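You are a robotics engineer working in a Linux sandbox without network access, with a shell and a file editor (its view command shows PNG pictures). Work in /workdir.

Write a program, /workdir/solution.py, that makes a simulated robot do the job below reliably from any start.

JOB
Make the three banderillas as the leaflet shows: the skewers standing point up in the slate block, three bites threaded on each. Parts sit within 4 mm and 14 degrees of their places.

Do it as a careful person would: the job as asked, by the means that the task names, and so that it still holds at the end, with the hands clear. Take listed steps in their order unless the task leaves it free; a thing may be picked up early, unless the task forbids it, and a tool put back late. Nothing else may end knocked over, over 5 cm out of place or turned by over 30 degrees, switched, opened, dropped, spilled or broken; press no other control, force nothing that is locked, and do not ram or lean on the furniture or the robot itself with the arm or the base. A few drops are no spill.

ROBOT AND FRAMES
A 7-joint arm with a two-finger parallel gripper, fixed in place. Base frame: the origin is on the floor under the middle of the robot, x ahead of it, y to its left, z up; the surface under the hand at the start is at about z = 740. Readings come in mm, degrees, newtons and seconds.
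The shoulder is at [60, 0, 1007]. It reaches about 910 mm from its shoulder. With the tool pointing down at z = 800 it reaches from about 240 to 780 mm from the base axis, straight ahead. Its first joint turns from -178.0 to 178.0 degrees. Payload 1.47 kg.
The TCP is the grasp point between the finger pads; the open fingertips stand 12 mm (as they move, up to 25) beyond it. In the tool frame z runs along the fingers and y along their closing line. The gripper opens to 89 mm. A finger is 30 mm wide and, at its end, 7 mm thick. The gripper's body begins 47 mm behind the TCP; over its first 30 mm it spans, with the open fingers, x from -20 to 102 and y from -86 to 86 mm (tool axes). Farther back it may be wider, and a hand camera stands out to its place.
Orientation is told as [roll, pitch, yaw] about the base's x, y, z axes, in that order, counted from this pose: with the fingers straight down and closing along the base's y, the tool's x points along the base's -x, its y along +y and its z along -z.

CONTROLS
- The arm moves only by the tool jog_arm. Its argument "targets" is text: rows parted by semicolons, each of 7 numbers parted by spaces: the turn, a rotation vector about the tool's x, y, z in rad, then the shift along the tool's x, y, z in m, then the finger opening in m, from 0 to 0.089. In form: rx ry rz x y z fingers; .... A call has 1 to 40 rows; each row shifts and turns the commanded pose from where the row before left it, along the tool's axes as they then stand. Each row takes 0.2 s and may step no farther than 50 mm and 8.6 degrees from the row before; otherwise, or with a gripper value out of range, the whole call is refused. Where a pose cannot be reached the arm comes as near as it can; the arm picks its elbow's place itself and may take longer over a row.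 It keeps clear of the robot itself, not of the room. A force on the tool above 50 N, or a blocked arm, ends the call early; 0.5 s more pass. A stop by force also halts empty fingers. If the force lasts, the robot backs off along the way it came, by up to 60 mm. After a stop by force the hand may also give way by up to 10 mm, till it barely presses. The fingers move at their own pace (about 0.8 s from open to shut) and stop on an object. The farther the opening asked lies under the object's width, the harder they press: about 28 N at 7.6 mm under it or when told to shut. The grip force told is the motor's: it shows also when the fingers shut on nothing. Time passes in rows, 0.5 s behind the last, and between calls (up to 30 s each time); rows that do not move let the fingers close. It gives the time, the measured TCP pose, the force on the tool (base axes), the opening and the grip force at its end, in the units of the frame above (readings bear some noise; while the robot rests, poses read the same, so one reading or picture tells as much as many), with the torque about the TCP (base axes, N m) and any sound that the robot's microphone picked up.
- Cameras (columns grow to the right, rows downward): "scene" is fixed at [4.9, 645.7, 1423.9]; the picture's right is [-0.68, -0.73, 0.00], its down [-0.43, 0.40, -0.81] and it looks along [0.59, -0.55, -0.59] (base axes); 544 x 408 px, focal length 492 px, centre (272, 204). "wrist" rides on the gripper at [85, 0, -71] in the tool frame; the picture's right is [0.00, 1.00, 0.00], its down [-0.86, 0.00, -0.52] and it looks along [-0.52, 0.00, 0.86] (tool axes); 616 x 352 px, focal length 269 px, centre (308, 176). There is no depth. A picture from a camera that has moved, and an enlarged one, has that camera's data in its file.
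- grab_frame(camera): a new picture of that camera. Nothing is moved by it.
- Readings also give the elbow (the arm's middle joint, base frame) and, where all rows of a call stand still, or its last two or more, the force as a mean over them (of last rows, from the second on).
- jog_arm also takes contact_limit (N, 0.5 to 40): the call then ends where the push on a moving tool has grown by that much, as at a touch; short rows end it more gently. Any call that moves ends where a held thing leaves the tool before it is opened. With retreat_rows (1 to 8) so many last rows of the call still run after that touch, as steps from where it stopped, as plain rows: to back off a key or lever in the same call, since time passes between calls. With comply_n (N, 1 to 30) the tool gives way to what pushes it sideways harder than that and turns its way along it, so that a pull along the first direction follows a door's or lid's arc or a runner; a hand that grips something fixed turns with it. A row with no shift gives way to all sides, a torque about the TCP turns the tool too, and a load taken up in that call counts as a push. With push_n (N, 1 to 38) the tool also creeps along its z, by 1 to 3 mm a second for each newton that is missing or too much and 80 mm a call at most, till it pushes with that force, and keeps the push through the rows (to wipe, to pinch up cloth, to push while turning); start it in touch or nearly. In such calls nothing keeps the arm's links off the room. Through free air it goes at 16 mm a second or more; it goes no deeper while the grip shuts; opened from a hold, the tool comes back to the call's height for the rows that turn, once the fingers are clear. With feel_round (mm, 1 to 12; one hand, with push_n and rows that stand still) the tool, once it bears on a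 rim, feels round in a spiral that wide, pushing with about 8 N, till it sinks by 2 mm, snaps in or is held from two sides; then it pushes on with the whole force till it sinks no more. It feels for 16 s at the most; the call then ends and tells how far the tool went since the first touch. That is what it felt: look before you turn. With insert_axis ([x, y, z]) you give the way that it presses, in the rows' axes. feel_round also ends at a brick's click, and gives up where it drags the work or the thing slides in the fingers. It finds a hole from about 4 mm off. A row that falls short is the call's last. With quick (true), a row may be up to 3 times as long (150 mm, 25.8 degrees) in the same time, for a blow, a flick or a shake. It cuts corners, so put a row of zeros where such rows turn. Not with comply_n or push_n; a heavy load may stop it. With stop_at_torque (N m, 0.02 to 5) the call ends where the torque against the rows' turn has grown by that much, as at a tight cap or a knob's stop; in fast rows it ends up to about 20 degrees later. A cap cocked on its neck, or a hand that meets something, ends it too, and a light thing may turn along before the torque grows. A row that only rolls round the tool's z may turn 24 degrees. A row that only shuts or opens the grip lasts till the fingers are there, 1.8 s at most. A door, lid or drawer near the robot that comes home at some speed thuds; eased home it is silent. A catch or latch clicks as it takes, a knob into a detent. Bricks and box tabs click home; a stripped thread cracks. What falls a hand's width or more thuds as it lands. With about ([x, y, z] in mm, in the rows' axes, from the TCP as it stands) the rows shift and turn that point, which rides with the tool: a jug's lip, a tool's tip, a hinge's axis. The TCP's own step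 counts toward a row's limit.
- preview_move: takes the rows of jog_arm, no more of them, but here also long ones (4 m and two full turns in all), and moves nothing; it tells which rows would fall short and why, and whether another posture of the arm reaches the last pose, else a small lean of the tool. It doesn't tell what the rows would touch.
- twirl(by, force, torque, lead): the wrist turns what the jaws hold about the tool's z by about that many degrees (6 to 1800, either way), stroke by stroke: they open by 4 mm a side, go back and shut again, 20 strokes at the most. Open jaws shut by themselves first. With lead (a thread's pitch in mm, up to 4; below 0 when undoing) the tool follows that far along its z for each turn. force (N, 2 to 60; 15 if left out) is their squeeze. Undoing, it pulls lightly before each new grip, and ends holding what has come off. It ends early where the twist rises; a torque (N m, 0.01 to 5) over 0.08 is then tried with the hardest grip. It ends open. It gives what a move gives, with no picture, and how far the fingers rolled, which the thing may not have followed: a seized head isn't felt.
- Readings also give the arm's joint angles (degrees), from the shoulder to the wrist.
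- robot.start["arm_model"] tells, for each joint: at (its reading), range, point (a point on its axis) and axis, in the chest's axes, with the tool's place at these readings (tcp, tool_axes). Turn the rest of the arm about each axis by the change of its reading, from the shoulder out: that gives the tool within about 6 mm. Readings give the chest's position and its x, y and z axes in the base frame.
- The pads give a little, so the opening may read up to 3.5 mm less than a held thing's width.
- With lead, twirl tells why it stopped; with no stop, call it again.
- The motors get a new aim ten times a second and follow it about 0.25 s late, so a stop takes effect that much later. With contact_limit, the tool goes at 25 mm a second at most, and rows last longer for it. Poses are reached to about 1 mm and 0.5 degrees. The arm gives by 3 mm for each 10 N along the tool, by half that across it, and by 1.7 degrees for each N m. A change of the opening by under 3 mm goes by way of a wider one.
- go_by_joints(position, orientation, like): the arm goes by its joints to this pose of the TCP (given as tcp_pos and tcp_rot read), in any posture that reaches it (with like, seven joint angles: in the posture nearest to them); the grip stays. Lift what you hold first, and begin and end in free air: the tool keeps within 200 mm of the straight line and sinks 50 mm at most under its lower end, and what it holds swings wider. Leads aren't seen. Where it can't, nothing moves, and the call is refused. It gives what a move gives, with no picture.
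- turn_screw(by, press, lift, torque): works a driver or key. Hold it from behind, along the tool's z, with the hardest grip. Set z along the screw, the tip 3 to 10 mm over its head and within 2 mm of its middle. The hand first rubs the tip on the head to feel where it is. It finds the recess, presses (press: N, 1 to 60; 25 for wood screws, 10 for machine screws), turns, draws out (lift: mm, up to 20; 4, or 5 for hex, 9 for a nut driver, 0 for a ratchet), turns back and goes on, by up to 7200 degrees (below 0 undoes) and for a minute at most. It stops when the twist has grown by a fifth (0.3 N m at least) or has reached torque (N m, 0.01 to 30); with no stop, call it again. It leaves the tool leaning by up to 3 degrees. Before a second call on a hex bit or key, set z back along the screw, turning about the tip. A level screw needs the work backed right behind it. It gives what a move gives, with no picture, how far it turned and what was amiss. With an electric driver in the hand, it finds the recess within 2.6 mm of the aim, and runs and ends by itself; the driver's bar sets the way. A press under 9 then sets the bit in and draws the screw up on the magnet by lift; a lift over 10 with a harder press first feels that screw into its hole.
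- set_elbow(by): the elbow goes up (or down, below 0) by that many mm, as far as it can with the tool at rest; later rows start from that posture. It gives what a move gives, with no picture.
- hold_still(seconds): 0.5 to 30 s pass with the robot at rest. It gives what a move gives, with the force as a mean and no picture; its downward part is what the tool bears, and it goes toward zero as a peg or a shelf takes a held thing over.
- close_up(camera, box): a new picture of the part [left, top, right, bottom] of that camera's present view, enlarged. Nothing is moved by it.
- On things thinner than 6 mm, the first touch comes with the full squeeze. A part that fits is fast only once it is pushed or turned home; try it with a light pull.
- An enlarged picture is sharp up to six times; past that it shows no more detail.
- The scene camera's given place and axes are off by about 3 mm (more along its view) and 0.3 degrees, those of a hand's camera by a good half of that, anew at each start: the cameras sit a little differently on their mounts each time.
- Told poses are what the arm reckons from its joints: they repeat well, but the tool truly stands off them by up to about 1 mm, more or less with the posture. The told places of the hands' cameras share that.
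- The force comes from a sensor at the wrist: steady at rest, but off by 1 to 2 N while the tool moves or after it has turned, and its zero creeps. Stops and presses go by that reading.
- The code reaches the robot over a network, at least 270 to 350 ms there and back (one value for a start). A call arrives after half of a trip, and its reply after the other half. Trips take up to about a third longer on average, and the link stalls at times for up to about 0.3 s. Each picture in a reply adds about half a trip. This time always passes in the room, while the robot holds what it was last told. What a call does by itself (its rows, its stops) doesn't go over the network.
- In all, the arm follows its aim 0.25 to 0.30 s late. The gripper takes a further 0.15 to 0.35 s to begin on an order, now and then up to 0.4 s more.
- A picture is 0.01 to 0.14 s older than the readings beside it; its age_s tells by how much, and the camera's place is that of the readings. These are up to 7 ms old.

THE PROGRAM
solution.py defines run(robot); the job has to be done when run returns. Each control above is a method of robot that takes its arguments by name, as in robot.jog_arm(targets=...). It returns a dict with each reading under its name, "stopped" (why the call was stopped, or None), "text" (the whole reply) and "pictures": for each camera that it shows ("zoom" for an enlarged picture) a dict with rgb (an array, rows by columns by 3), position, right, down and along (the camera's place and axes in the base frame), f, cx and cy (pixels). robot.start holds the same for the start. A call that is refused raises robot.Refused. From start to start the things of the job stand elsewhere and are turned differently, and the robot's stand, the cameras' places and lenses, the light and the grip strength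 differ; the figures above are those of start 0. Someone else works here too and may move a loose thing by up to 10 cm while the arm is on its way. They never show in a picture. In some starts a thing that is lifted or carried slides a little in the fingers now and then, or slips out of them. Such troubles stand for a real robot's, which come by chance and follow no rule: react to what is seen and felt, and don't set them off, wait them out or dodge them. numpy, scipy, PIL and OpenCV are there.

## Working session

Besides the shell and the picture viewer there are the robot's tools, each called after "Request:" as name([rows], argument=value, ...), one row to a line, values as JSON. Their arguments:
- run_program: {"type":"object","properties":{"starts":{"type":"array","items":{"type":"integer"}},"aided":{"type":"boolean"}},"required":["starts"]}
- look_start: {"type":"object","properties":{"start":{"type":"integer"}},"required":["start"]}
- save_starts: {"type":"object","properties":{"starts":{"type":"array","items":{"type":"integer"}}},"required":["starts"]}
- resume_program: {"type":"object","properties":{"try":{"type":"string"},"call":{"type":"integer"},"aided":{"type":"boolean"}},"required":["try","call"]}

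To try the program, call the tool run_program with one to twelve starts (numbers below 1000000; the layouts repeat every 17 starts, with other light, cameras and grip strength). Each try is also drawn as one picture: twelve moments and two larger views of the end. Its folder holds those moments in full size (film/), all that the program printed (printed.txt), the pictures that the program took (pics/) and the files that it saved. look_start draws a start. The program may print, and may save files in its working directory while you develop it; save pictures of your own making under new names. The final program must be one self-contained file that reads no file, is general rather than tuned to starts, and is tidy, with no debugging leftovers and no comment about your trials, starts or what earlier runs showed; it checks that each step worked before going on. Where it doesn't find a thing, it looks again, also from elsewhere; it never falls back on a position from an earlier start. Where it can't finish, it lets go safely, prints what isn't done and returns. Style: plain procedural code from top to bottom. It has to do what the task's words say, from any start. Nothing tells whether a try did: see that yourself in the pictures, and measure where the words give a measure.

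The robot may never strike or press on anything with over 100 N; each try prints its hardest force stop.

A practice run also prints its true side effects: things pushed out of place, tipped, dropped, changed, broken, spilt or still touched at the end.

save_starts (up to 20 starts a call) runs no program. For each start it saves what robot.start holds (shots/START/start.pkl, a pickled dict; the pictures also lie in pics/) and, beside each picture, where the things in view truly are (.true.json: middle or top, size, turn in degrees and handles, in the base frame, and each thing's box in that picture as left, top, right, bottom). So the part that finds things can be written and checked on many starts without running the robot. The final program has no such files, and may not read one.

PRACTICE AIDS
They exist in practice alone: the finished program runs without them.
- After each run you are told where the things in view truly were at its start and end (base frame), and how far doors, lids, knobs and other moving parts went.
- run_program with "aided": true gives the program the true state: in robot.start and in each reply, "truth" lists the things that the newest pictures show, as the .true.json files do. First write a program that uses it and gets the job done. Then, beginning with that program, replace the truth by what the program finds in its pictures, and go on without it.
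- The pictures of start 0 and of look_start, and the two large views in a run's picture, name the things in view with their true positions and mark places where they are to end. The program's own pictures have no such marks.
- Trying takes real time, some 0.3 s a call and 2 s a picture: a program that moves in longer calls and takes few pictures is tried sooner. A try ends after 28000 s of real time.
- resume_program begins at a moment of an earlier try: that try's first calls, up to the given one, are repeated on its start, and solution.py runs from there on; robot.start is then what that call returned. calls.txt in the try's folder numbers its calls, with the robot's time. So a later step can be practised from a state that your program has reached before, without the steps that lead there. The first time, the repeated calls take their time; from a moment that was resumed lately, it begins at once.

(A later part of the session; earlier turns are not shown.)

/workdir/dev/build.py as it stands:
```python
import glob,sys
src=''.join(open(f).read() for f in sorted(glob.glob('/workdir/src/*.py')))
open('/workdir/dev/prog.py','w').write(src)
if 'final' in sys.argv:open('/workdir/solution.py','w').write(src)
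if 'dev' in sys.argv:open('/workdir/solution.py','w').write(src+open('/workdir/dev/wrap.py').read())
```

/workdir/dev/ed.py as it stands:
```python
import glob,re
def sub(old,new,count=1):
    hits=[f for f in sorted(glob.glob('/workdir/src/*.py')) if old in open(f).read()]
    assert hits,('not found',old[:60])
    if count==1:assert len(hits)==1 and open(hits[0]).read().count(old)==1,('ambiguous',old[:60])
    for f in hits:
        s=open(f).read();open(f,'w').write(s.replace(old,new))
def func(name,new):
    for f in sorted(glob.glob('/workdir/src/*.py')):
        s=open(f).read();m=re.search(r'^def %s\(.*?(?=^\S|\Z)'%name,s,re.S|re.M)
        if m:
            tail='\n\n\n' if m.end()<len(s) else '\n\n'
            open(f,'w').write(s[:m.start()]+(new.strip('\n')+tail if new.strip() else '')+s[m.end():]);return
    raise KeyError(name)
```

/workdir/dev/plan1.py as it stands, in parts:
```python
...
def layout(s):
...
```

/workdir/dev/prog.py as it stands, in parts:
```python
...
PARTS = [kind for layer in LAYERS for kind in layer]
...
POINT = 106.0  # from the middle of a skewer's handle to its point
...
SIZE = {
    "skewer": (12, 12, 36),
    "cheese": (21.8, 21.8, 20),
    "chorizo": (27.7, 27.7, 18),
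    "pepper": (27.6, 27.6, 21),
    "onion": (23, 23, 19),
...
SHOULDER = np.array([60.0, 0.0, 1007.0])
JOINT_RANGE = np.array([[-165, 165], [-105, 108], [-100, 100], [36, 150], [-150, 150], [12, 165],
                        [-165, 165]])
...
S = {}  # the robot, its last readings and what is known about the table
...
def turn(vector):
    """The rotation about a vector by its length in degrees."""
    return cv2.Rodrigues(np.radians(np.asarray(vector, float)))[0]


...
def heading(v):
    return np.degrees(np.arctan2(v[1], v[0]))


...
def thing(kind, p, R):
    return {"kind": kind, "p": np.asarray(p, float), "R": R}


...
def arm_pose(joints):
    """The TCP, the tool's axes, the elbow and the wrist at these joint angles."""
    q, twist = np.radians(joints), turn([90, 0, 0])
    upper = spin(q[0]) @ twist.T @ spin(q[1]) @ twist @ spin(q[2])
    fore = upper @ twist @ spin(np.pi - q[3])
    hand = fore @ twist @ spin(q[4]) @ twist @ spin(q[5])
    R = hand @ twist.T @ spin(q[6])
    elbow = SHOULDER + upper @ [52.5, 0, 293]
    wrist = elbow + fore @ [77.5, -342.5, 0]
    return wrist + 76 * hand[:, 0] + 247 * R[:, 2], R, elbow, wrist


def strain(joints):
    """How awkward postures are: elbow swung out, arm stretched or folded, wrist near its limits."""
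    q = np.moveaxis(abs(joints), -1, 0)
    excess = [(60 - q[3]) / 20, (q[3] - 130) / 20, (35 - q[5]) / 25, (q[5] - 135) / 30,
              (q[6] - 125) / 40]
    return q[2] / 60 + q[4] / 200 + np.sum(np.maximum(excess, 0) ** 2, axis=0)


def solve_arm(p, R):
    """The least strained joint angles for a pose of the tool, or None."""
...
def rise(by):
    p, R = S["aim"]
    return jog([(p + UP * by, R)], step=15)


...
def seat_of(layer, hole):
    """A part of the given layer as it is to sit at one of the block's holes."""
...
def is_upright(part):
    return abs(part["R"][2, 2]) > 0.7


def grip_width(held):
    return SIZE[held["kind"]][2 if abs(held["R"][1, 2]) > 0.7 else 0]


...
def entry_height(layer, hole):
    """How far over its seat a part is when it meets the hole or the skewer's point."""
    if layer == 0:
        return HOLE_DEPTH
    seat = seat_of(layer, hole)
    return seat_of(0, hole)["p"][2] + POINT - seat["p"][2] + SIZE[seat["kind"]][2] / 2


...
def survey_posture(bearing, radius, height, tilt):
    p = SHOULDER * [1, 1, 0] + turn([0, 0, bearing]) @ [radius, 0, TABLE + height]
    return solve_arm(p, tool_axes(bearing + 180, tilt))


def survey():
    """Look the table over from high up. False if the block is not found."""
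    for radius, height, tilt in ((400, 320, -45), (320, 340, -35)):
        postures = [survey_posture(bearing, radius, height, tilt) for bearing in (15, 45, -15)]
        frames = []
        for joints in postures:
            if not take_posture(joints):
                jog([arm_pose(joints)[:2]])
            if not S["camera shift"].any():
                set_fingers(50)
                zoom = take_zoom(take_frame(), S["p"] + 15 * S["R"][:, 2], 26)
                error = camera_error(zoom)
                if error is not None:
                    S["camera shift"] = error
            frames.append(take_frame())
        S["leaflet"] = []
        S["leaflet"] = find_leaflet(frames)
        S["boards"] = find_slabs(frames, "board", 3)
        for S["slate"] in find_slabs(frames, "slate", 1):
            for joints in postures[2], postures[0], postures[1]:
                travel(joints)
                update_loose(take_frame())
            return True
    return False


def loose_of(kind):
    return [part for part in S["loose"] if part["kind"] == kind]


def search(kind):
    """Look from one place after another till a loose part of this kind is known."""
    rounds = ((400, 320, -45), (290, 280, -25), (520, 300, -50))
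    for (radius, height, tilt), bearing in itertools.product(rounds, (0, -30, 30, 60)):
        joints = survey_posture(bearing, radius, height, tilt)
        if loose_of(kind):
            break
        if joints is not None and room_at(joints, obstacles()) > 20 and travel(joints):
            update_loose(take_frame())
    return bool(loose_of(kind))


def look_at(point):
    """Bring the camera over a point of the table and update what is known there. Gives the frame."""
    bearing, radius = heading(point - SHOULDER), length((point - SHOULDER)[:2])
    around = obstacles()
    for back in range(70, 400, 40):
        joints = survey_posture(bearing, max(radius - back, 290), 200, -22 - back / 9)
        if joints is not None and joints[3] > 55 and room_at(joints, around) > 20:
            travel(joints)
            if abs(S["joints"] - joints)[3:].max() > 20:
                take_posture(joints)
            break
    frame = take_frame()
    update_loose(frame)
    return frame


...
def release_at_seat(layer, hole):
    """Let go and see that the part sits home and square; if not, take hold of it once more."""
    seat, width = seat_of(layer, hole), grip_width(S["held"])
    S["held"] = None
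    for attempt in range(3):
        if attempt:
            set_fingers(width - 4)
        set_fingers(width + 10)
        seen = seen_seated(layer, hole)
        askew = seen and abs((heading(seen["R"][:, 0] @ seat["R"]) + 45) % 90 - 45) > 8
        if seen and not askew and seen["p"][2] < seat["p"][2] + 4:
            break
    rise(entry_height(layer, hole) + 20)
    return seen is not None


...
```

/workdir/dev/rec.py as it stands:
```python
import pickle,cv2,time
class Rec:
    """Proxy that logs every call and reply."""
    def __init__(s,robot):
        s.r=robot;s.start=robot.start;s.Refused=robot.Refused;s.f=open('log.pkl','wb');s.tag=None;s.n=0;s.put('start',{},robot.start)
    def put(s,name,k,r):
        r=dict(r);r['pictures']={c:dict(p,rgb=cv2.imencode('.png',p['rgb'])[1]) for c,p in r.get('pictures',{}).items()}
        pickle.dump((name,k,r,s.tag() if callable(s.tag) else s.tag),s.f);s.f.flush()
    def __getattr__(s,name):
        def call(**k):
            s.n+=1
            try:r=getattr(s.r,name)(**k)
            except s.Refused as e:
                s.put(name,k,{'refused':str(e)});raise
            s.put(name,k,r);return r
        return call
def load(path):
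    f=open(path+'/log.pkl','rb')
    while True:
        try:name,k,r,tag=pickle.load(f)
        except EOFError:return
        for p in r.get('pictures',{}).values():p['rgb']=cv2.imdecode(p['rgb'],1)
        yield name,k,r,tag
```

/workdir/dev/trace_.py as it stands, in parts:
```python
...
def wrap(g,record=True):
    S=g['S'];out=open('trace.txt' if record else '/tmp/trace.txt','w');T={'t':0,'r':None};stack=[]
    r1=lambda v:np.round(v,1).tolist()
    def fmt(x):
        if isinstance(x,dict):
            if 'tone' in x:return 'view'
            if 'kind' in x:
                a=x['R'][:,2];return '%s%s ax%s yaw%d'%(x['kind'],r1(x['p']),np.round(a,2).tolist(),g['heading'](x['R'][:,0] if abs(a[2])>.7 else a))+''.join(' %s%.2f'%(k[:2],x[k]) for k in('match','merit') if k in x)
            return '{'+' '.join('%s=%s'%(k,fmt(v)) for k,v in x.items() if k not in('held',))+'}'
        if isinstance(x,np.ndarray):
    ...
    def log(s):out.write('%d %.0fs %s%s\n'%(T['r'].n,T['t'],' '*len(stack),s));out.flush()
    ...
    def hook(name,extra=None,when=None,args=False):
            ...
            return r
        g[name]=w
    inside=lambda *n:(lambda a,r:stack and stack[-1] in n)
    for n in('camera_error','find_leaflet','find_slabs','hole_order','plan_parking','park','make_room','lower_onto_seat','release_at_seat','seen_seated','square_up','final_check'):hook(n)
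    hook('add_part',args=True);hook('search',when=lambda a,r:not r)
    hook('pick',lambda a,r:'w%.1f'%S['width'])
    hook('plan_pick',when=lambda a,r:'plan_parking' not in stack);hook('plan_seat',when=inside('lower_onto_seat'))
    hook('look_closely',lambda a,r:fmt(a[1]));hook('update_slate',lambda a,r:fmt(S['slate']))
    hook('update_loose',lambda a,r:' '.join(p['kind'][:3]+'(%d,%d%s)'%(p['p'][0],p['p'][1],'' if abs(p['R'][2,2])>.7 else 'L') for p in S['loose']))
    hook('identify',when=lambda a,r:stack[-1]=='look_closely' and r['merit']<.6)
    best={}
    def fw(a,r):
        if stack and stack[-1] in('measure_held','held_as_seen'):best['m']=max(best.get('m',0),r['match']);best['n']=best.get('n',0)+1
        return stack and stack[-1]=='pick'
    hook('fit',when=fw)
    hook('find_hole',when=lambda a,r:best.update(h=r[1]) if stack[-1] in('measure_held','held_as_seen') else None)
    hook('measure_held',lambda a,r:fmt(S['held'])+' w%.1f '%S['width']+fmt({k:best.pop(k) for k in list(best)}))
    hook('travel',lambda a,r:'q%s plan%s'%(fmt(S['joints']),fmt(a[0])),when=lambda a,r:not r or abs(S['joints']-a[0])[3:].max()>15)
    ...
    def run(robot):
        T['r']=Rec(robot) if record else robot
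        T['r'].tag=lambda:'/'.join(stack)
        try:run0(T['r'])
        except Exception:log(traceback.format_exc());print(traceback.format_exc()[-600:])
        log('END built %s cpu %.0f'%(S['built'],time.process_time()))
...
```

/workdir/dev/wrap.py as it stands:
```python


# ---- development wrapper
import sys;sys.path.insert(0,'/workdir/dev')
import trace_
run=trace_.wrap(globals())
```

Request:
run_program(starts=[0,2], aided=true)

```text
start 0: the program ran to its end; ended at 0 s after 0 calls; force stops 0; side effects: none; picture: runs/015_start0/film.png
truly, at the start (base frame, mm): slate block middle [412.0, 88.0, 756.0], turned 147.0 degrees; skewer middle [666.0, 247.0, 746.0], turned 87.0 degrees; cheese cube middle [671.0, 378.0, 750.0], turned 39.0 degrees; cherry pepper middle [458.0, 381.0, 760.0], turned 58.0 degrees; green olive middle [582.0, 116.0, 753.0], turned -57.0 degrees; skewer middle [755.0, -63.0, 746.0], turned 111.0 degrees; chorizo piece middle [888.0, -94.0, 749.0], turned 174.0 degrees; cocktail onion middle [711.0, 190.0, 749.0], turned 10.0 degrees; black olive middle [660.0, -332.0, 751.0], turned -42.0 degrees; skewer middle [709.0, -227.0, 746.0], turned 82.0 degrees; cheese cube middle [616.0, 51.0, 750.0], turned 89.0 degrees; cherry pepper middle [492.0, -94.0, 750.0], turned 55.0 degrees; green olive middle [534.0, -343.0, 753.0], turned 166.0 degrees; small board middle [595.0, -180.0, 745.0], turned -90.0 degrees
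truly, at the end (base frame, mm): slate block middle [412.0, 88.0, 756.0], turned 147.0 degrees; skewer middle [666.0, 247.0, 746.0], turned 87.0 degrees; cheese cube middle [671.0, 378.0, 750.0], turned 39.0 degrees; cherry pepper middle [458.0, 381.0, 760.0], turned 58.0 degrees; green olive middle [582.0, 116.0, 753.0], turned -57.0 degrees; skewer middle [755.0, -63.0, 746.0], turned 111.0 degrees; chorizo piece middle [888.0, -94.0, 749.0], turned 174.0 degrees; cocktail onion middle [711.0, 190.0, 749.0], turned 10.0 degrees; black olive middle [660.0, -332.0, 751.0], turned -42.0 degrees; skewer middle [709.0, -227.0, 746.0], turned 82.0 degrees; cheese cube middle [616.0, 51.0, 750.0], turned 89.0 degrees; cherry pepper middle [492.0, -94.0, 750.0], turned 55.0 degrees; green olive middle [534.0, -343.0, 753.0], turned 166.0 degrees; small board middle [595.0, -180.0, 745.0], turned -90.0 degrees
, line 1239, in run
    if not survey():
           ~~~~~~^^
  File "solution.py", line 981, in survey
    if not take_posture(joints):
           ~~~~~~~~~~~~^^^^^^^^
  File "/workdir/dev/trace_.py", line 25, in w
    try:r=f(*a,**k)
          ~^^^^^^^^
  File "solution.py", line 632, in take_posture
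    p, R = arm_pose(joints)[:2]
           ~~~~~~~~^^^^^^^^
  File "solution.py", line 530, in arm_pose
    q, twist = np.radians(joints), turn([90, 0, 0])
               ~~~~~~~~~~^^^^^^^^
TypeError: loop of ufunc does not support argument 0 of type NoneType which has no callable radians method

start 2: the program ran to its end; ended at 0 s after 0 calls; force stops 0; side effects: none; picture: runs/015_start2/film.png
truly, at the start (base frame, mm): slate block middle [422.0, 177.0, 756.0], turned -28.0 degrees; skewer middle [688.0, 405.0, 746.0], turned 92.0 degrees; cheese cube middle [588.0, 534.0, 760.0], turned -74.0 degrees; cherry pepper middle [687.0, 71.0, 750.0], turned -137.0 degrees; green olive middle [601.0, 437.0, 763.0], turned 28.0 degrees; skewer middle [746.0, -74.0, 746.0], turned 95.0 degrees; chorizo piece middle [448.0, -114.0, 759.0], turned 153.0 degrees; cocktail onion middle [693.0, 202.0, 749.0], turned -155.0 degrees; black olive middle [651.0, -156.0, 751.0], turned 1.0 degrees; skewer middle [710.0, -101.0, 746.0], turned 90.0 degrees; cheese cube middle [638.0, 129.0, 750.0], turned 92.0 degrees; cherry pepper middle [800.0, -20.0, 750.0], turned -151.0 degrees; green olive middle [683.0, 251.0, 753.0], turned -123.0 degrees; small board middle [503.0, -104.0, 745.0], turned -104.0 degrees
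truly, at the end (base frame, mm): slate block middle [422.0, 177.0, 756.0], turned -28.0 degrees; skewer middle [688.0, 405.0, 746.0], turned 92.0 degrees; cheese cube middle [588.0, 534.0, 760.0], turned -74.0 degrees; cherry pepper middle [687.0, 71.0, 750.0], turned -137.0 degrees; green olive middle [601.0, 437.0, 763.0], turned 28.0 degrees; skewer middle [746.0, -74.0, 746.0], turned 95.0 degrees; chorizo piece middle [448.0, -114.0, 759.0], turned 153.0 degrees; cocktail onion middle [693.0, 202.0, 749.0], turned -155.0 degrees; black olive middle [651.0, -156.0, 751.0], turned 1.0 degrees; skewer middle [710.0, -101.0, 746.0], turned 90.0 degrees; cheese cube middle [638.0, 129.0, 750.0], turned 92.0 degrees; cherry pepper middle [800.0, -20.0, 750.0], turned -151.0 degrees; green olive middle [683.0, 251.0, 753.0], turned -123.0 degrees; small board middle [503.0, -104.0, 745.0], turned -104.0 degrees
, line 1239, in run
    if not survey():
           ~~~~~~^^
  File "solution.py", line 981, in survey
    if not take_posture(joints):
           ~~~~~~~~~~~~^^^^^^^^
  File "/workdir/dev/trace_.py", line 25, in w
    try:r=f(*a,**k)
          ~^^^^^^^^
  File "solution.py", line 632, in take_posture
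    p, R = arm_pose(joints)[:2]
           ~~~~~~~~^^^^^^^^
  File "solution.py", line 530, in arm_pose
    q, twist = np.radians(joints), turn([90, 0, 0])
               ~~~~~~~~~~^^^^^^^^
TypeError: loop of ufunc does not support argument 0 of type NoneType which has no callable radians method
```

```bash
cd /workdir; wc -l src/*; cat > /tmp/t.py <<'E'
import sys;sys.path.insert(0,'dev')
from prog import *
JOINT_RANGE[5,0]=-90;JOINT_RANGE[3,1]=175
for r,h,t in ((400,320,-45),(400,300,-40),(320,340,-35),(290,280,-25),(520,300,-50),(290,200,-30),(400,200,-30),(600,200,-30),(650,200,-45),(400,110,-65),(500,110,-65),(600,110,-65),(500,170,-65),(600,170,-65),(500,230,-65),(400,170,-55)):print(r,h,t,survey_posture(0,r,h,t).round() if survey_posture(0,r,h,t) is not None else None)
E
python /tmp/t.py
```

```text
  204 src/a_head.py
  313 src/b_see.py
  217 src/c_arm.py
  185 src/d_plan.py
  328 src/e_task.py
 1247 total
400 320 -45 [ -49.  -31.   27.  133. -134.  -39.  132.]
400 300 -40 [  60.  -30.  -36.  131.  132.  -43. -131.]
320 340 -35 [ -64.  -43.   28.  132. -135.  -63.  130.]
290 280 -25 [  62.  -41.  -32.  138.  141.  -61. -133.]
520 300 -50 [ 123.  -79.  -61.  123.   69.  -89. -114.]
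290 200 -30 [ -35.  -35.   17.  152. -148.  -36.  140.]
400 200 -30 [ -76.  -22.   57.  135. -132.  -37.  130.]
600 200 -30 [  0.  10.  -0. 122.   0.  18.   0.]
650 200 -45 [ 146. -100.  -57.   91.   46.  -90. -140.]
400 110 -65 [ -0.  30.   0. 170.   0. -86.   0.]
500 110 -65 [  0.  30.   0. 154.   0. -70.   0.]
600 110 -65 [  0.  36.   0. 135.   0. -56.   0.]
500 170 -65 [ -0.  15.   0. 158.   0. -58.   0.]
600 170 -65 [  0.  25.   0. 138.   0. -48.   0.]
500 230 -65 [ 115.  -95.  -73.  147.   38.  -89. -105.]
400 170 -55 [ -38.  -30.   48.  159.  150.   15. -129.]
```

```bash
cd /workdir; cat > /tmp/e.py <<'E'
import sys;sys.path.insert(0,'/workdir/dev')
from ed import *
sub('''[-100, 100], [36, 150], [-150, 150], [12, 165],''','''[-100, 100], [36, 165], [-150, 150], [-82, 165],''')
func('strain','''
def strain(joints):
    """How awkward postures are: elbow swung out, arm stretched or folded, wrist near its limits."""
    _, _, q3, q4, q5, q6, q7 = np.moveaxis(joints, -1, 0)
    excess = [(60 - q4) / 20, (q4 - 140) / 20, (abs(q5) - 80) / 60, -q6 / 80, (q6 - 135) / 30,
              (abs(q7) - 115) / 50]
    return abs(q3) / 40 + abs(q5) / 400 + np.sum(np.maximum(excess, 0) ** 2, axis=0)
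''')
sub('(320, 340, -35)','(350, 340, -30)');sub('(290, 280, -25)','(310, 280, -20)')
sub('''        joints = survey_posture(bearing, max(radius - back, 290), 200, -22 - back / 9)
''','''        back = min(back, radius - 320)
        joints = survey_posture(bearing, radius - back, 200, -16 - back / 7)
''')
E
python /tmp/e.py; python dev/build.py dev; python /tmp/t.py
cat > dev/fake.py <<'E'
import sys;sys.path.insert(0,'dev')
from plan1 import *
import trace_
G=vars(prog);st={}
def jog(poses,step=40,**k):
    S['p'],S['R']=S['aim']=poses[-1];S['width']=S['opening'] if S['opening']>=st.get('w',0) else st['w']
    q=solve_arm(*poses[-1])
    if q is None:G['_log']('UNREACHABLE')
    else:S['joints']=q
    return True
pick0=prog.pick
def pick(part,plan):st['w']=grip_width(plan['held']);return pick0(part,plan)
def upd(f):
    for p in S['loose']:
        ly=not is_upright(p);p['R']=turn([0,0,heading(p['R'][:,2*ly])])@turn([0,90*ly,0])
def survey():
    layout(st['s']);jog([arm_pose(survey_posture(15,400,320,-45))[:2]])
    for k in set(PARTS):
        for i in range(PARTS.count(k)-len(loose_of(k))):S['loose'].append(thing(k,[330+45*PARTS.index(k)//2,-420-60*i,740+SIZE[k][0 if k=='skewer' else 2]/2],turn([0,0,-90])@turn([0,90*(k=='skewer'),0])))
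    return True
G.update(jog=lambda p,step=0,**k:jog(p),pick=pick,survey=survey,take_frame=lambda:None,take_zoom=lambda *a:None,update_loose=upd,look_closely=lambda *a:True,measure_held=lambda *a:True,update_slate=lambda *a:True,seen_seated=lambda l,h:seat_of(l,h),fit=lambda v,p,*a:dict(p,match=1),take_posture=lambda q:True)
j=G['jog'];run=trace_.wrap(G,False);G['jog']=j
class Rb:
    n=0;start=dict(tcp_pos=[400,0,1000],tcp_rot=[0,0,0],width=88,time_s=0);start['joint angles']=[0]*7
for s in map(int,sys.argv[1:]):
    st['s']=s;t0=time.time();L=[];
    Rb.n=s;run(Rb());print(s,S['built'],round(time.time()-t0),flush=True)
E
export OMP_NUM_THREADS=1; timeout 560 python dev/fake.py $(seq 0 16) 2>&1 | tail -22 | tr '\n' ';'; grep -E "False|None|UNRE|Error" /tmp/trace.txt | grep -v add_part | cut -c1-170 | head -30
```

```text
400 320 -45 [  0. -46.   0. 160.   0.  21.   0.]
400 300 -40 [  0. -43.   0. 158.   0.  24.   0.]
320 340 -35 [  0. -61.   0. 157.   0.  50.   0.]
290 280 -25 [  0. -62.   0. 161.   0.  56.   0.]
520 300 -50 [  0. -16.   0. 146.   0.  -0.   0.]
290 200 -30 [  51.  -39.  -26.  154.  134.  -42. -124.]
400 200 -30 [  0. -29.   0. 161.   0.  18.   0.]
600 200 -30 [  0.  10.  -0. 122.   0.  18.   0.]
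650 200 -45 [  0.  18.   0. 122.   0.  -4.   0.]
400 110 -65 [ -0.  30.   0. 170.   0. -86.   0.]
500 110 -65 [  0.  30.   0. 154.   0. -70.   0.]
600 110 -65 [  0.  36.   0. 135.   0. -56.   0.]
500 170 -65 [ -0.  15.   0. 158.   0. -58.   0.]
600 170 -65 [  0.  25.   0. 138.   0. -48.   0.]
500 230 -65 [ -0.   0.   0. 160.   0. -45.   0.]
400 170 -55 [ -39.  -31.   50.  159.  148.   16. -126.]
    hook('take_posture',lambda a,r:fmt(S['joints']),when=lambda a,r:stack[-1]!='survey' or not r);                                                                    ~~~~~^^^^;IndexError: list index out of range;;10 [1, 1, 1] 7;11 [4, 4, 4] 8;12 [4, 4, 4] 34;13 [4, 4, 4] 7;e 1027, in look_at;    take_posture(joints);    ~~~~~~~~~~~~^^^^^^^^;  File "/workdir/dev/trace_.py", line 28, in w;    if when is None or when(a,r):log('%s%s -> %s %s%s'%(name,fmt(list(a)) if args else '',fmt(r),extra(a,r) if extra else '',' cpu%.0f'%dt if dt>4 and name.startswith('plan') else ''));                       ~~~~^^^^^;  File "/workdir/dev/trace_.py", line 47, in <lambda>;    hook('take_posture',lambda a,r:fmt(S['joints']),when=lambda a,r:stack[-1]!='survey' or not r);                                                                    ~~~~~^^^^;IndexError: list index out of range;;14 [1, 0, 0] 6;15 [4, 4, 4] 7;16 [4, 4, 4] 11;0 0s  update_loose -> None ske(668,290L) che(671,378) pep(458,381) gre(582,116) ske(739,-21L) cho(888,-94) oni(711,190) bla(660,-332) ske(715,-183L) che(616,51) pep(492,-
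0 0s  update_loose -> None che(671,378) pep(458,381) gre(582,116) ske(739,-21L) cho(888,-94) oni(711,190) bla(660,-332) ske(715,-183L) che(616,51) pep(492,-94) gre(534,-3
0 0s  update_loose -> None che(671,378) pep(458,381) gre(582,116) cho(888,-94) oni(711,190) bla(660,-332) ske(715,-183L) che(616,51) pep(492,-94) gre(534,-343)
0 0s  update_loose -> None che(671,378) pep(458,381) gre(582,116) cho(888,-94) oni(711,190) bla(660,-332) che(616,51) pep(492,-94) gre(534,-343)
0 0s  update_loose -> None che(671,378) pep(458,381) gre(582,116) cho(888,-94) oni(711,190) bla(660,-332) pep(492,-94) gre(534,-343)
0 0s  update_loose -> None pep(458,381) gre(582,116) cho(888,-94) oni(711,190) bla(660,-332) pep(492,-94) gre(534,-343)
0 0s  update_loose -> None pep(458,381) gre(582,116) oni(711,190) bla(660,-332) pep(492,-94) gre(534,-343)
0 0s  update_loose -> None pep(458,381) gre(582,116) oni(711,190) bla(660,-332) gre(534,-343)
0 0s  update_loose -> None gre(582,116) oni(711,190) bla(660,-332) gre(534,-343)
0 0s  update_loose -> None gre(582,116) bla(660,-332) gre(534,-343)
0 0s  update_loose -> None bla(660,-332) gre(534,-343)
0 0s  update_loose -> None bla(660,-332)
0 0s update_loose -> None 
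1 0s  update_loose -> None ske(710,479L) che(396,193) pep(535,506) gre(360,323) ske(811,42L) cho(624,286) oni(425,252) bla(742,249) ske(711,-73L) che(885,-5) pep(703,-15)
1 0s  travel -> False q[-4, 14, 0, 140, 98, 59, -152] plan[3, 26, 0, 96, 0, 32, 0]
1 0s  update_loose -> None ske(710,479L) che(396,193) pep(535,506) gre(360,323) ske(811,42L) cho(624,286) oni(425,252) bla(742,249) che(885,-5) pep(703,-15) gre(495,298)
1 0s   travel -> False q[-4, 14, 0, 140, 98, 59, -152] plan[-4, 62, 1, 53, 26, 55, 105]
1 0s  pick -> False w22.0
1 0s  travel -> False q[-4, 14, 0, 140, 98, 59, -152] plan[3, 26, 0, 96, 0, 32, 0]
1 0s  update_loose -> None ske(710,479L) che(396,193) pep(535,506) gre(360,323) ske(811,42L) cho(624,286) oni(425,252) bla(742,249) che(885,-5) pep(703,-15) gre(495,298)
1 0s   travel -> False q[-4, 14, 0, 140, 98, 59, -152] plan[-5, 67, -1, 42, 29, 66, 78]
1 0s  pick -> False w22.0
1 0s  travel -> False q[-4, 14, 0, 140, 98, 59, -152] plan[3, 26, 0, 96, 0, 32, 0]
1 0s  update_loose -> None ske(710,479L) che(396,193) pep(535,506) gre(360,323) ske(811,42L) cho(624,286) oni(425,252) bla(742,249) che(885,-5) pep(703,-15) gre(495,298)
1 0s   travel -> False q[-4, 14, 0, 140, 98, 59, -152] plan[-3, 58, -1, 59, 30, 52, 89]
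1 0s  pick -> False w22.0
1 0s  travel -> False q[-4, 14, 0, 140, 98, 59, -152] plan[3, 26, 0, 96, 0, 32, 0]
1 0s  update_loose -> None ske(710,479L) che(396,193) pep(535,506) gre(360,323) ske(811,42L) cho(624,286) oni(425,252) bla(742,249) che(885,-5) pep(703,-15) gre(495,298)
1 0s   travel -> False q[-4, 14, 0, 140, 98, 59, -152] plan[-2, 56, 0, 65, 25, 44, 119]
1 0s  pick -> False w22.0
```

```bash
cd /workdir; cat > /tmp/e.py <<'E'
import sys;sys.path.insert(0,'/workdir/dev')
from ed import *
sub('''    rise(entry_height(layer, hole) + 20)
    return seen is not None''','''    rise(seat_of(0, hole)["p"][2] + POINT + 40 - S["p"][2])
    return seen is not None''')
s=open('/workdir/dev/trace_.py').read()
s=s.replace("stack=[]","stack=['']")
a=s.index("    hook('update_loose'");b=s.index("    hook('identify'")
s=s[:a]+'''    prev=set()
    def diff(a,r):
        cur={p['kind'][:3]+'(%d,%d%s)'%(round(p['p'][0],-1),round(p['p'][1],-1),'' if abs(p['R'][2,2])>.7 else 'L') for p in S['loose']};return cur
    u0=g['update_loose']
    def upd(*a,**k):
        b=diff(0,0);n=T['r'].n;stack.append('update_loose');u0(*a,**k);stack.pop();c=diff(0,0)
        if b!=c or T['r'].n>n+2:log('loose +%s -%s zooms %d'%(' '.join(c-b),' '.join(b-c),T['r'].n-n))
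    g['update_loose']=upd
'''+s[b:]
open('/workdir/dev/trace_.py','w').write(s)
E
python /tmp/e.py; python dev/build.py dev
export OMP_NUM_THREADS=1; timeout 560 python dev/fake.py $(seq 0 16) 2>&1 | grep -v "Not done" | tail -22 | tr '\n' ';'; grep -E "travel -> False|plan.*None|UNRE|Error" /tmp/trace.txt | cut -c1-120 | awk '{if(c[$1]++<2)print}' | head -20
```

```text
0 [4, 4, 4] 10;1 [4, 4, 4] 7;2 [4, 4, 4] 11;3 [4, 4, 4] 8;4 [4, 4, 4] 7;5 [4, 4, 4] 9;6 [4, 4, 4] 8;7 [4, 4, 4] 10;8 [4, 4, 4] 14;9 [4, 4, 4] 9;10 [4, 4, 4] 4;11 [4, 4, 4] 7;12 [4, 4, 4] 32;13 [4, 4, 4] 8;14 [4, 4, 4] 11;15 [4, 4, 4] 7;16 [4, 4, 4] 12;12 0s    travel -> False q[45, 39, 0, 94, -31, 31, -116] plan[-38, 21, 1, 146, -78, -61, 14]
12 0s    travel -> False q[45, 39, 0, 94, -31, 31, -116] plan[-38, 21, 1, 146, -78, -61, 14]
14 0s   travel -> False q[69, 20, -7, 145, 81, -59, -16] plan[30, 11, 0, 118, 0, 25, 0]
14 0s    travel -> False q[69, 20, -7, 145, 81, -59, -16] plan[31, 36, 0, 107, 20, 8, -24]
```

Request:
run_program(starts=[0,2], aided=true)

```text
start 0: the program ran to its end; ended at 765 s after 433 calls; force stops 0; side effects: none; picture: runs/016_start0/film.png
truly, at the start (base frame, mm): slate block middle [412.0, 88.0, 756.0], turned 147.0 degrees; skewer middle [666.0, 247.0, 746.0], turned 87.0 degrees; cheese cube middle [671.0, 378.0, 750.0], turned 39.0 degrees; cherry pepper middle [458.0, 381.0, 760.0], turned 58.0 degrees; green olive middle [582.0, 116.0, 753.0], turned -57.0 degrees; skewer middle [755.0, -63.0, 746.0], turned 111.0 degrees; chorizo piece middle [888.0, -94.0, 749.0], turned 174.0 degrees; cocktail onion middle [711.0, 190.0, 749.0], turned 10.0 degrees; black olive middle [660.0, -332.0, 751.0], turned -42.0 degrees; skewer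 middle [709.0, -227.0, 746.0], turned 82.0 degrees; cheese cube middle [616.0, 51.0, 750.0], turned 89.0 degrees; cherry pepper middle [492.0, -94.0, 750.0], turned 55.0 degrees; green olive middle [534.0, -343.0, 753.0], turned 166.0 degrees; small board middle [595.0, -180.0, 745.0], turned -90.0 degrees
truly, at the end (base frame, mm): slate block middle [411.0, 99.0, 756.0], turned 149.0 degrees; skewer middle [304.0, 348.0, 746.0], turned -125.0 degrees; cheese cube middle [671.0, 378.0, 750.0], turned 39.0 degrees; cherry pepper middle [458.0, 381.0, 760.0], turned 58.0 degrees; green olive middle [582.0, 116.0, 753.0], turned -57.0 degrees; skewer middle [755.0, -63.0, 746.0], turned 111.0 degrees; chorizo piece middle [888.0, -94.0, 749.0], turned 174.0 degrees; cocktail onion middle [711.0, 190.0, 749.0], turned 10.0 degrees; black olive middle [660.0, -332.0, 751.0], turned -42.0 degrees; skewer middle [709.0, -227.0, 746.0], turned 82.0 degrees; cheese cube middle [616.0, 51.0, 750.0], turned 89.0 degrees; cherry pepper middle [492.0, -94.0, 750.0], turned 55.0 degrees; small board middle [495.0, 344.0, 745.0], turned -109.0 degrees; small board middle [595.0, -180.0, 745.0], turned -90.0 degrees
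Not done: banderilla 1 lacks: skewer, cheese, pepper, green olive.
Not done: banderilla 2 lacks: skewer, chorizo, onion, black olive.
Not done: banderilla 3 lacks: skewer, cheese, pepper, green olive.

start 2: the program ran to its end; ended at 517 s after 329 calls; force stops 0; side effects: none; picture: runs/016_start2/film.png
truly, at the start (base frame, mm): slate block middle [422.0, 177.0, 756.0], turned -28.0 degrees; skewer middle [688.0, 405.0, 746.0], turned 92.0 degrees; cheese cube middle [588.0, 534.0, 760.0], turned -74.0 degrees; cherry pepper middle [687.0, 71.0, 750.0], turned -137.0 degrees; green olive middle [601.0, 437.0, 763.0], turned 28.0 degrees; skewer middle [746.0, -74.0, 746.0], turned 95.0 degrees; chorizo piece middle [448.0, -114.0, 759.0], turned 153.0 degrees; cocktail onion middle [693.0, 202.0, 749.0], turned -155.0 degrees; black olive middle [651.0, -156.0, 751.0], turned 1.0 degrees; skewer middle [710.0, -101.0, 746.0], turned 90.0 degrees; cheese cube middle [638.0, 129.0, 750.0], turned 92.0 degrees; cherry pepper middle [800.0, -20.0, 750.0], turned -151.0 degrees; green olive middle [683.0, 251.0, 753.0], turned -123.0 degrees; small board middle [503.0, -104.0, 745.0], turned -104.0 degrees
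truly, at the end (base frame, mm): slate block middle [422.0, 177.0, 756.0], turned -28.0 degrees; skewer middle [688.0, 405.0, 746.0], turned 92.0 degrees; cheese cube middle [588.0, 534.0, 760.0], turned -74.0 degrees; cherry pepper middle [687.0, 71.0, 750.0], turned -137.0 degrees; green olive middle [601.0, 437.0, 763.0], turned 28.0 degrees; skewer middle [746.0, -74.0, 746.0], turned 95.0 degrees; chorizo piece middle [372.0, 361.0, 749.0], turned -149.0 degrees; cocktail onion middle [693.0, 202.0, 749.0], turned -155.0 degrees; black olive middle [651.0, -252.0, 749.0], turned -108.0 degrees; skewer middle [538.0, -334.0, 746.0], turned 145.0 degrees; cheese cube middle [638.0, 129.0, 750.0], turned 92.0 degrees; cherry pepper middle [800.0, -20.0, 750.0], turned -151.0 degrees; green olive middle [683.0, 251.0, 753.0], turned -123.0 degrees; small board middle [503.0, -104.0, 745.0], turned -104.0 degrees; small board middle [555.0, 462.0, 745.0], turned -69.0 degrees
Not done: banderilla 1 lacks: skewer, cheese, pepper, green olive.
Not done: banderilla 2 lacks: skewer, chorizo, onion, black olive.
Not done: banderilla 3 lacks: skewer, cheese, pepper, green olive.
```

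```bash
cd /workdir; wc -l src/*.py; ls runs | tail -5; wc -l runs/016_start0/trace.txt; head -120 runs/016_start0/trace.txt | cut -c1-220
```

```text
  204 src/a_head.py
  313 src/b_see.py
  217 src/c_arm.py
  185 src/d_plan.py
  329 src/e_task.py
 1248 total
014_start33
015_start0
015_start2
016_start0
016_start2
366 runs/016_start0/trace.txt
1 3s  take_posture -> True [15, -46, 0, 160, 0, 21, 0]
4 5s  camera_error -> [2.4, -0.1, -2.2] 
6 8s  take_posture -> True [44, -46, 1, 160, 1, 21, 0]
8 11s  take_posture -> True [-15, -46, 0, 160, 0, 21, 0]
9 11s  find_leaflet -> [leaflet[912.3, 257.6, 872.5] ax[0.0, 0.0, 1.0] yaw-3 ma0.73] 
9 11s  find_slabs -> [board[593.6, -179.0, 745.0] ax[0.0, 0.0, 1.0] yaw89 ma0.78, board[494.2, 345.5, 745.0] ax[0.0, 0.0, 1.0] yaw70 ma0.68] 
9 11s  find_slabs -> [slate[411.0, 89.5, 756.0] ax[0.0, 0.0, 1.0] yaw147 ma0.74] 
21 14s  loose +oni(710,190) cho(890,-90) gre(530,-340) ske(670,290L) bla(660,-330) ske(740,-20L) pep(490,-90) ske(710,-180L) gre(580,120) che(620,50) - zooms 10
25 23s  loose +che(670,380) pep(460,380) - zooms 2
28 28s  hole_order -> [0, 1, 2] 
31 32s   look_closely -> True skewer[667.5, 291.7, 746.0] ax[-0.06, -1.0, 0.0] yaw-93 ma0.87 me0.92
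31 32s   plan_pick -> {cost=1.27 p=[666.4, 273.0, 770.0] R=(y86 t25 r0) above=[18, 43, 1, 86, 32, 46, 90] opening=26.00 direct=True} 
34 38s    fit -> skewer[668.5, 291.2, 746.0] ax[-0.06, -1.0, 0.0] yaw-93 ma0.70 me0.92 
37 44s    lower True err[-0.3, 0.3, 0.5] F[-0.2, -0.2, -0.2]
39 48s   pick -> True w12.0
39 48s    plan_seat -> {cost=1.19 yaw=90 short=8 above=[26, 49, -1, 82, -30, 108, 155]} 
42 53s    measure_held -> True skewer[-8.5, -0.5, 30.1] ax[0.91, 0.0, -0.41] yaw0 w12.0 {m=0.67 n=27}
42 53s    update_slate -> True slate[413.1, 89.2, 755.8] ax[0.0, 0.0, 1.0] yaw147 ma0.86
42 53s    plan_seat -> {cost=1.18 yaw=90 short=8 above=[26, 50, 0, 80, -30, 110, 155]} 
45 55s    measure_held -> True skewer[-11.2, -0.7, 33.4] ax[0.92, 0.0, -0.39] yaw0 w12.0 {m=0.67 n=27}
45 55s    update_slate -> True slate[413.2, 89.2, 755.8] ax[0.0, 0.0, 1.0] yaw147 ma0.86
45 55s    plan_seat -> {cost=0.96 yaw=90 short=4 above=[27, 51, -1, 78, -30, 111, 154]} 
48 58s    measure_held -> True skewer[-9.9, -0.4, 31.8] ax[0.92, 0.0, -0.4] yaw0 w12.0 {m=0.65 n=27}
48 58s    update_slate -> True slate[413.3, 89.4, 755.8] ax[0.0, 0.0, 1.0] yaw147 ma0.84
52 65s    settle -> False err[1.1, -0.1, 0.7]
52 65s    plan_seat -> {cost=1.07 yaw=90 short=6 above=[27, 51, -2, 79, -29, 110, 154]} 
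55 66s    measure_held -> True skewer[-11.2, -0.7, 33.2] ax[0.92, 0.01, -0.39] yaw0 w12.0 {m=0.65 n=27}
55 66s    update_slate -> True slate[413.2, 89.2, 755.8] ax[0.0, 0.0, 1.0] yaw147 ma0.87
59 72s    settle -> True err[-0.1, 0.1, 0.4]
60 75s    STOP [494.5, 68.7, 807.9] F[0.4, -0.3, 1.2] stopped in row 7: the force on the tool changed by as much as was asked; the commanded pose now lies on the ro
60 75s    lower False err[0.1, 0.1, 4.0] F[0.4, -0.3, 1.2]
61 76s    plan_seat -> {cost=0.95 yaw=90 short=4 above=[27, 51, -1, 78, -30, 111, 154]} 
64 77s    measure_held -> True skewer[-10.8, -0.7, 33.0] ax[0.92, 0.01, -0.39] yaw0 w12.0 {m=0.65 n=27}
64 77s    update_slate -> True slate[413.2, 89.5, 755.9] ax[0.0, 0.0, 1.0] yaw147 ma0.80
68 84s    settle -> True err[0.7, -0.4, -0.3]
69 86s    STOP [493.3, 68.0, 807.0] F[-0.4, -0.6, 0.1] stopped in row 7: the force on the tool changed by as much as was asked; the commanded pose now lies on the ro
69 86s    lower False err[-1.0, -0.6, 3.3] F[-0.4, -0.6, 0.1]
70 88s    plan_seat -> {cost=0.96 yaw=90 short=4 above=[27, 51, -1, 78, -30, 111, 154]} 
73 89s    measure_held -> True skewer[-9.7, -0.6, 31.8] ax[0.92, 0.0, -0.4] yaw0 w12.0 {m=0.67 n=27}
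73 89s    update_slate -> True slate[413.0, 89.1, 755.7] ax[0.0, 0.0, 1.0] yaw147 ma0.84
77 95s    settle -> True err[0.2, 1.2, -0.1]
78 98s    STOP [493.4, 66.2, 807.0] F[-0.1, 0.0, 1.1] stopped in row 7: the force on the tool changed by as much as was asked; the commanded pose now lies on the ro
78 98s    lower False err[-0.4, -1.2, 4.6] F[-0.1, 0.0, 1.1]
79 99s   lower_onto_seat -> False 
81 99s    measure_held -> True skewer[-10.8, -0.8, 32.7] ax[0.92, 0.01, -0.39] yaw0 w12.0 {m=0.66 n=27}
81 99s    plan_parking -> {p=[289.4, 327.7, 772.3] R=(y-125 t23 r0) above=[56, 18, -1, 120, 0, 66, 0]} 
83 110s    lower True err[0.6, 1.2, -0.9] F[-0.5, 0.1, 1.0]
85 114s   park -> None 
85 114s  add_part[0, 0] -> False 
86 120s   travel -> True q[80, -52, -27, 167, -36, 41, 26] plan[-18, -38, 46, 146, -128, -51, 121]
87 124s   take_posture -> True [-19, -39, 47, 146, -127, -51, 121]
89 124s   look_closely -> True skewer[279.1, 313.8, 746.0] ax[0.58, 0.82, 0.0] yaw54 ma0.61 me0.78
89 124s   plan_pick -> {cost=1.24 p=[289.9, 329.1, 770.0] R=(y-125 t25 r0) above=[56, 20, -1, 118, 0, 68, 0] opening=26.00 direct=True} 
90 131s    travel -> True q[-90, -70, 112, 83, -129, -91, 141] plan[56, 20, -1, 118, 0, 68, 0]
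92 131s    fit -> skewer[280.4, 314.7, 746.0] ax[0.58, 0.82, 0.0] yaw54 ma0.72 me0.78 
95 138s    lower True err[0.1, 0.3, 0.7] F[0.1, 0.1, -0.2]
97 141s   pick -> True w12.0
97 141s    plan_seat -> {cost=1.29 yaw=90 short=10 above=[26, 49, 0, 81, -30, 108, 155]} 
99 154s    travel -> True q[-1, 58, 41, 78, -51, 123, 170] plan[26, 49, 0, 81, -30, 108, 155]
101 154s    measure_held -> True skewer[-11.9, -0.3, 33.1] ax[0.92, 0.0, -0.38] yaw0 w12.0 {m=0.67 n=27}
101 154s    update_slate -> True slate[413.0, 89.6, 755.8] ax[0.0, 0.0, 1.0] yaw147 ma0.89
101 154s    plan_seat -> {cost=0.96 yaw=90 short=4 above=[27, 52, -2, 78, -30, 111, 154]} 
102 157s    travel -> True q[1, 60, 40, 74, -51, 126, 169] plan[27, 52, -2, 78, -30, 111, 154]
104 157s    measure_held -> True skewer[-11.5, -0.6, 33.5] ax[0.92, 0.0, -0.4] yaw0 w12.0 {m=0.67 n=27}
104 157s    update_slate -> True slate[412.9, 89.2, 755.8] ax[0.0, 0.0, 1.0] yaw147 ma0.85
108 164s    settle -> True err[0.2, 0.3, 0.3]
109 166s    STOP [493.8, 68.9, 809.2] F[-0.3, -0.1, 0.9] stopped in row 8: the force on the tool changed by as much as was asked; the commanded pose now lies on the ro
109 166s    lower False err[-0.2, 0.4, 4.5] F[-0.3, -0.1, 0.9]
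110 167s    plan_seat -> {cost=0.97 yaw=90 short=4 above=[27, 51, -2, 79, -30, 110, 154]} 
111 169s    travel -> True q[1, 59, 39, 76, -51, 125, 169] plan[27, 51, -2, 79, -30, 110, 154]
113 169s    measure_held -> True skewer[-11.6, -0.4, 33.1] ax[0.92, 0.0, -0.4] yaw0 w12.0 {m=0.65 n=27}
113 169s    update_slate -> True slate[412.9, 89.5, 755.8] ax[0.0, 0.0, 1.0] yaw147 ma0.85
116 175s    STOP [493.1, 67.6, 808.1] F[-0.3, -0.6, 0.4] stopped in row 8: the force on the tool changed by as much as was asked; the commanded pose now lies on the ro
116 175s    lower False err[-0.8, -0.6, 3.4] F[-0.3, -0.6, 0.4]
117 176s    plan_seat -> {cost=0.97 yaw=90 short=4 above=[27, 50, -2, 79, -29, 110, 154]} 
118 178s    travel -> True q[1, 59, 39, 76, -51, 125, 169] plan[27, 50, -2, 79, -29, 110, 154]
120 178s    measure_held -> True skewer[-11.9, -0.7, 33.3] ax[0.92, 0.0, -0.4] yaw0 w12.0 {m=0.65 n=27}
120 178s    update_slate -> True slate[413.1, 89.6, 755.8] ax[0.0, 0.0, 1.0] yaw147 ma0.86
123 185s    STOP [494.7, 69.0, 809.0] F[0.0, 0.2, 0.5] stopped in row 8: the force on the tool changed by as much as was asked; the commanded pose now lies on the ro
123 185s    lower False err[0.8, 0.6, 3.9] F[0.0, 0.2, 0.5]
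124 186s    plan_seat -> {cost=0.97 yaw=90 short=4 above=[27, 50, -2, 79, -29, 110, 154]} 
125 188s    travel -> True q[1, 58, 39, 76, -50, 124, 169] plan[27, 50, -2, 79, -29, 110, 154]
127 188s    measure_held -> True skewer[-10.4, -0.4, 31.7] ax[0.91, 0.0, -0.41] yaw0 w12.0 {m=0.66 n=27}
127 188s    update_slate -> True slate[413.2, 89.4, 755.8] ax[0.0, 0.0, 1.0] yaw147 ma0.87
127 188s    plan_seat -> {cost=1.08 yaw=90 short=6 above=[26, 50, 0, 80, -30, 110, 155]} 
128 190s    travel -> True q[0, 58, 40, 77, -51, 124, 170] plan[26, 50, 0, 80, -30, 110, 155]
130 190s    measure_held -> True skewer[-12.2, -0.4, 34.0] ax[0.92, 0.0, -0.4] yaw0 w12.0 {m=0.67 n=27}
130 190s    update_slate -> True slate[413.0, 89.3, 755.8] ax[0.0, 0.0, 1.0] yaw147 ma0.86
130 190s   lower_onto_seat -> False 
132 190s    measure_held -> True skewer[-10.8, -0.4, 32.5] ax[0.91, 0.0, -0.41] yaw0 w12.0 {m=0.67 n=27}
132 190s    plan_parking -> {p=[289.4, 327.7, 771.7] R=(y-125 t24 r1) above=[57, 19, -2, 119, 0, 67, 0]} 
133 200s    travel -> True q[-12, 78, 91, 113, -62, 103, 47] plan[57, 19, -2, 119, 0, 67, 0]
134 203s    lower True err[0.3, -0.3, -0.3] F[0.2, 0.1, -0.1]
136 206s   park -> None 
136 206s  add_part[0, 0] -> False 
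137 214s   travel -> True q[-60, 85, 127, 162, -72, 81, 51] plan[-25, -105, 53, 161, 80, 103, -56]
138 214s   take_posture -> False [-60, 85, 127, 162, -72, 81, 51]
140 214s   look_closely -> True skewer[278.3, 311.6, 746.0] ax[0.58, 0.82, 0.0] yaw54 ma0.61 me0.78
140 214s   plan_pick -> {cost=1.64 p=[289.3, 327.3, 768.2] R=(y-125 t10 r0) above=[55, 9, -1, 133, 0, 48, 0] opening=26.00 direct=True} 
140 214s    travel -> False q[-60, 85, 127, 162, -72, 81, 51] plan[55, 9, -1, 133, 0, 48, 0]
140 214s   pick -> False w22.0
140 214s  add_part[0, 0] -> False 
141 220s   travel -> True q[-65, 80, 128, 163, -70, 74, 49] plan[-18, -38, 46, 146, -128, -50, 121]
142 224s   take_posture -> True [-18, -38, 46, 146, -127, -51, 120]
144 224s   look_closely -> True skewer[278.2, 311.6, 746.0] ax[0.57, 0.82, 0.0] yaw54 ma0.63 me0.80
144 224s   plan_pick -> {cost=2.09 p=[289.3, 326.9, 770.0] R=(y-110 t25 r0) above=[58, 19, 0, 119, -5, 67, -9] opening=34.04 direct=True} 
145 231s    travel -> True q[-86, -72, 110, 85, -131, -89, 129] plan[58, 19, 0, 119, -5, 67, -9]
147 231s    fit -> skewer[279.2, 312.1, 746.0] ax[0.57, 0.82, 0.0] yaw54 ma0.80 me0.80 
149 236s    lower True err[0.0, -0.3, -0.7] F[0.1, 0.2, 0.0]
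151 240s   pick -> True w12.0
151 240s    plan_seat -> {cost=1.29 yaw=90 short=10 above=[26, 49, 0, 81, -30, 108, 155]} 
153 253s    travel -> True q[-1, 58, 41, 78, -51, 123, 170] plan[26, 49, 0, 81, -30, 108, 155]
155 253s    measure_held -> True skewer[-11.7, -0.4, 31.5] ax[0.92, -0.0, -0.38] yaw0 w12.0 {m=0.66 n=27}
155 253s    update_slate -> True slate[412.9, 89.4, 755.8] ax[0.0, 0.0, 1.0] yaw147 ma0.88
155 253s    plan_seat -> {cost=0.98 yaw=90 short=4 above=[26, 51, 0, 78, -31, 111, 155]} 
156 256s    travel -> True q[1, 60, 40, 76, -51, 126, 170] plan[26, 51, 0, 78, -31, 111, 155]
158 256s    measure_held -> True skewer[-12.4, -0.4, 31.8] ax[0.93, -0.0, -0.38] yaw0 w12.0 {m=0.69 n=27}
158 256s    update_slate -> True slate[412.9, 89.4, 755.8] ax[0.0, 0.0, 1.0] yaw147 ma0.87
162 263s    settle -> True err[-0.1, 0.3, -0.7]
163 265s    STOP [492.8, 66.2, 807.2] F[-0.4, 0.0, 0.6] stopped in row 8: the force on the tool changed by as much as was asked; the commanded pose now lies on the ro
```

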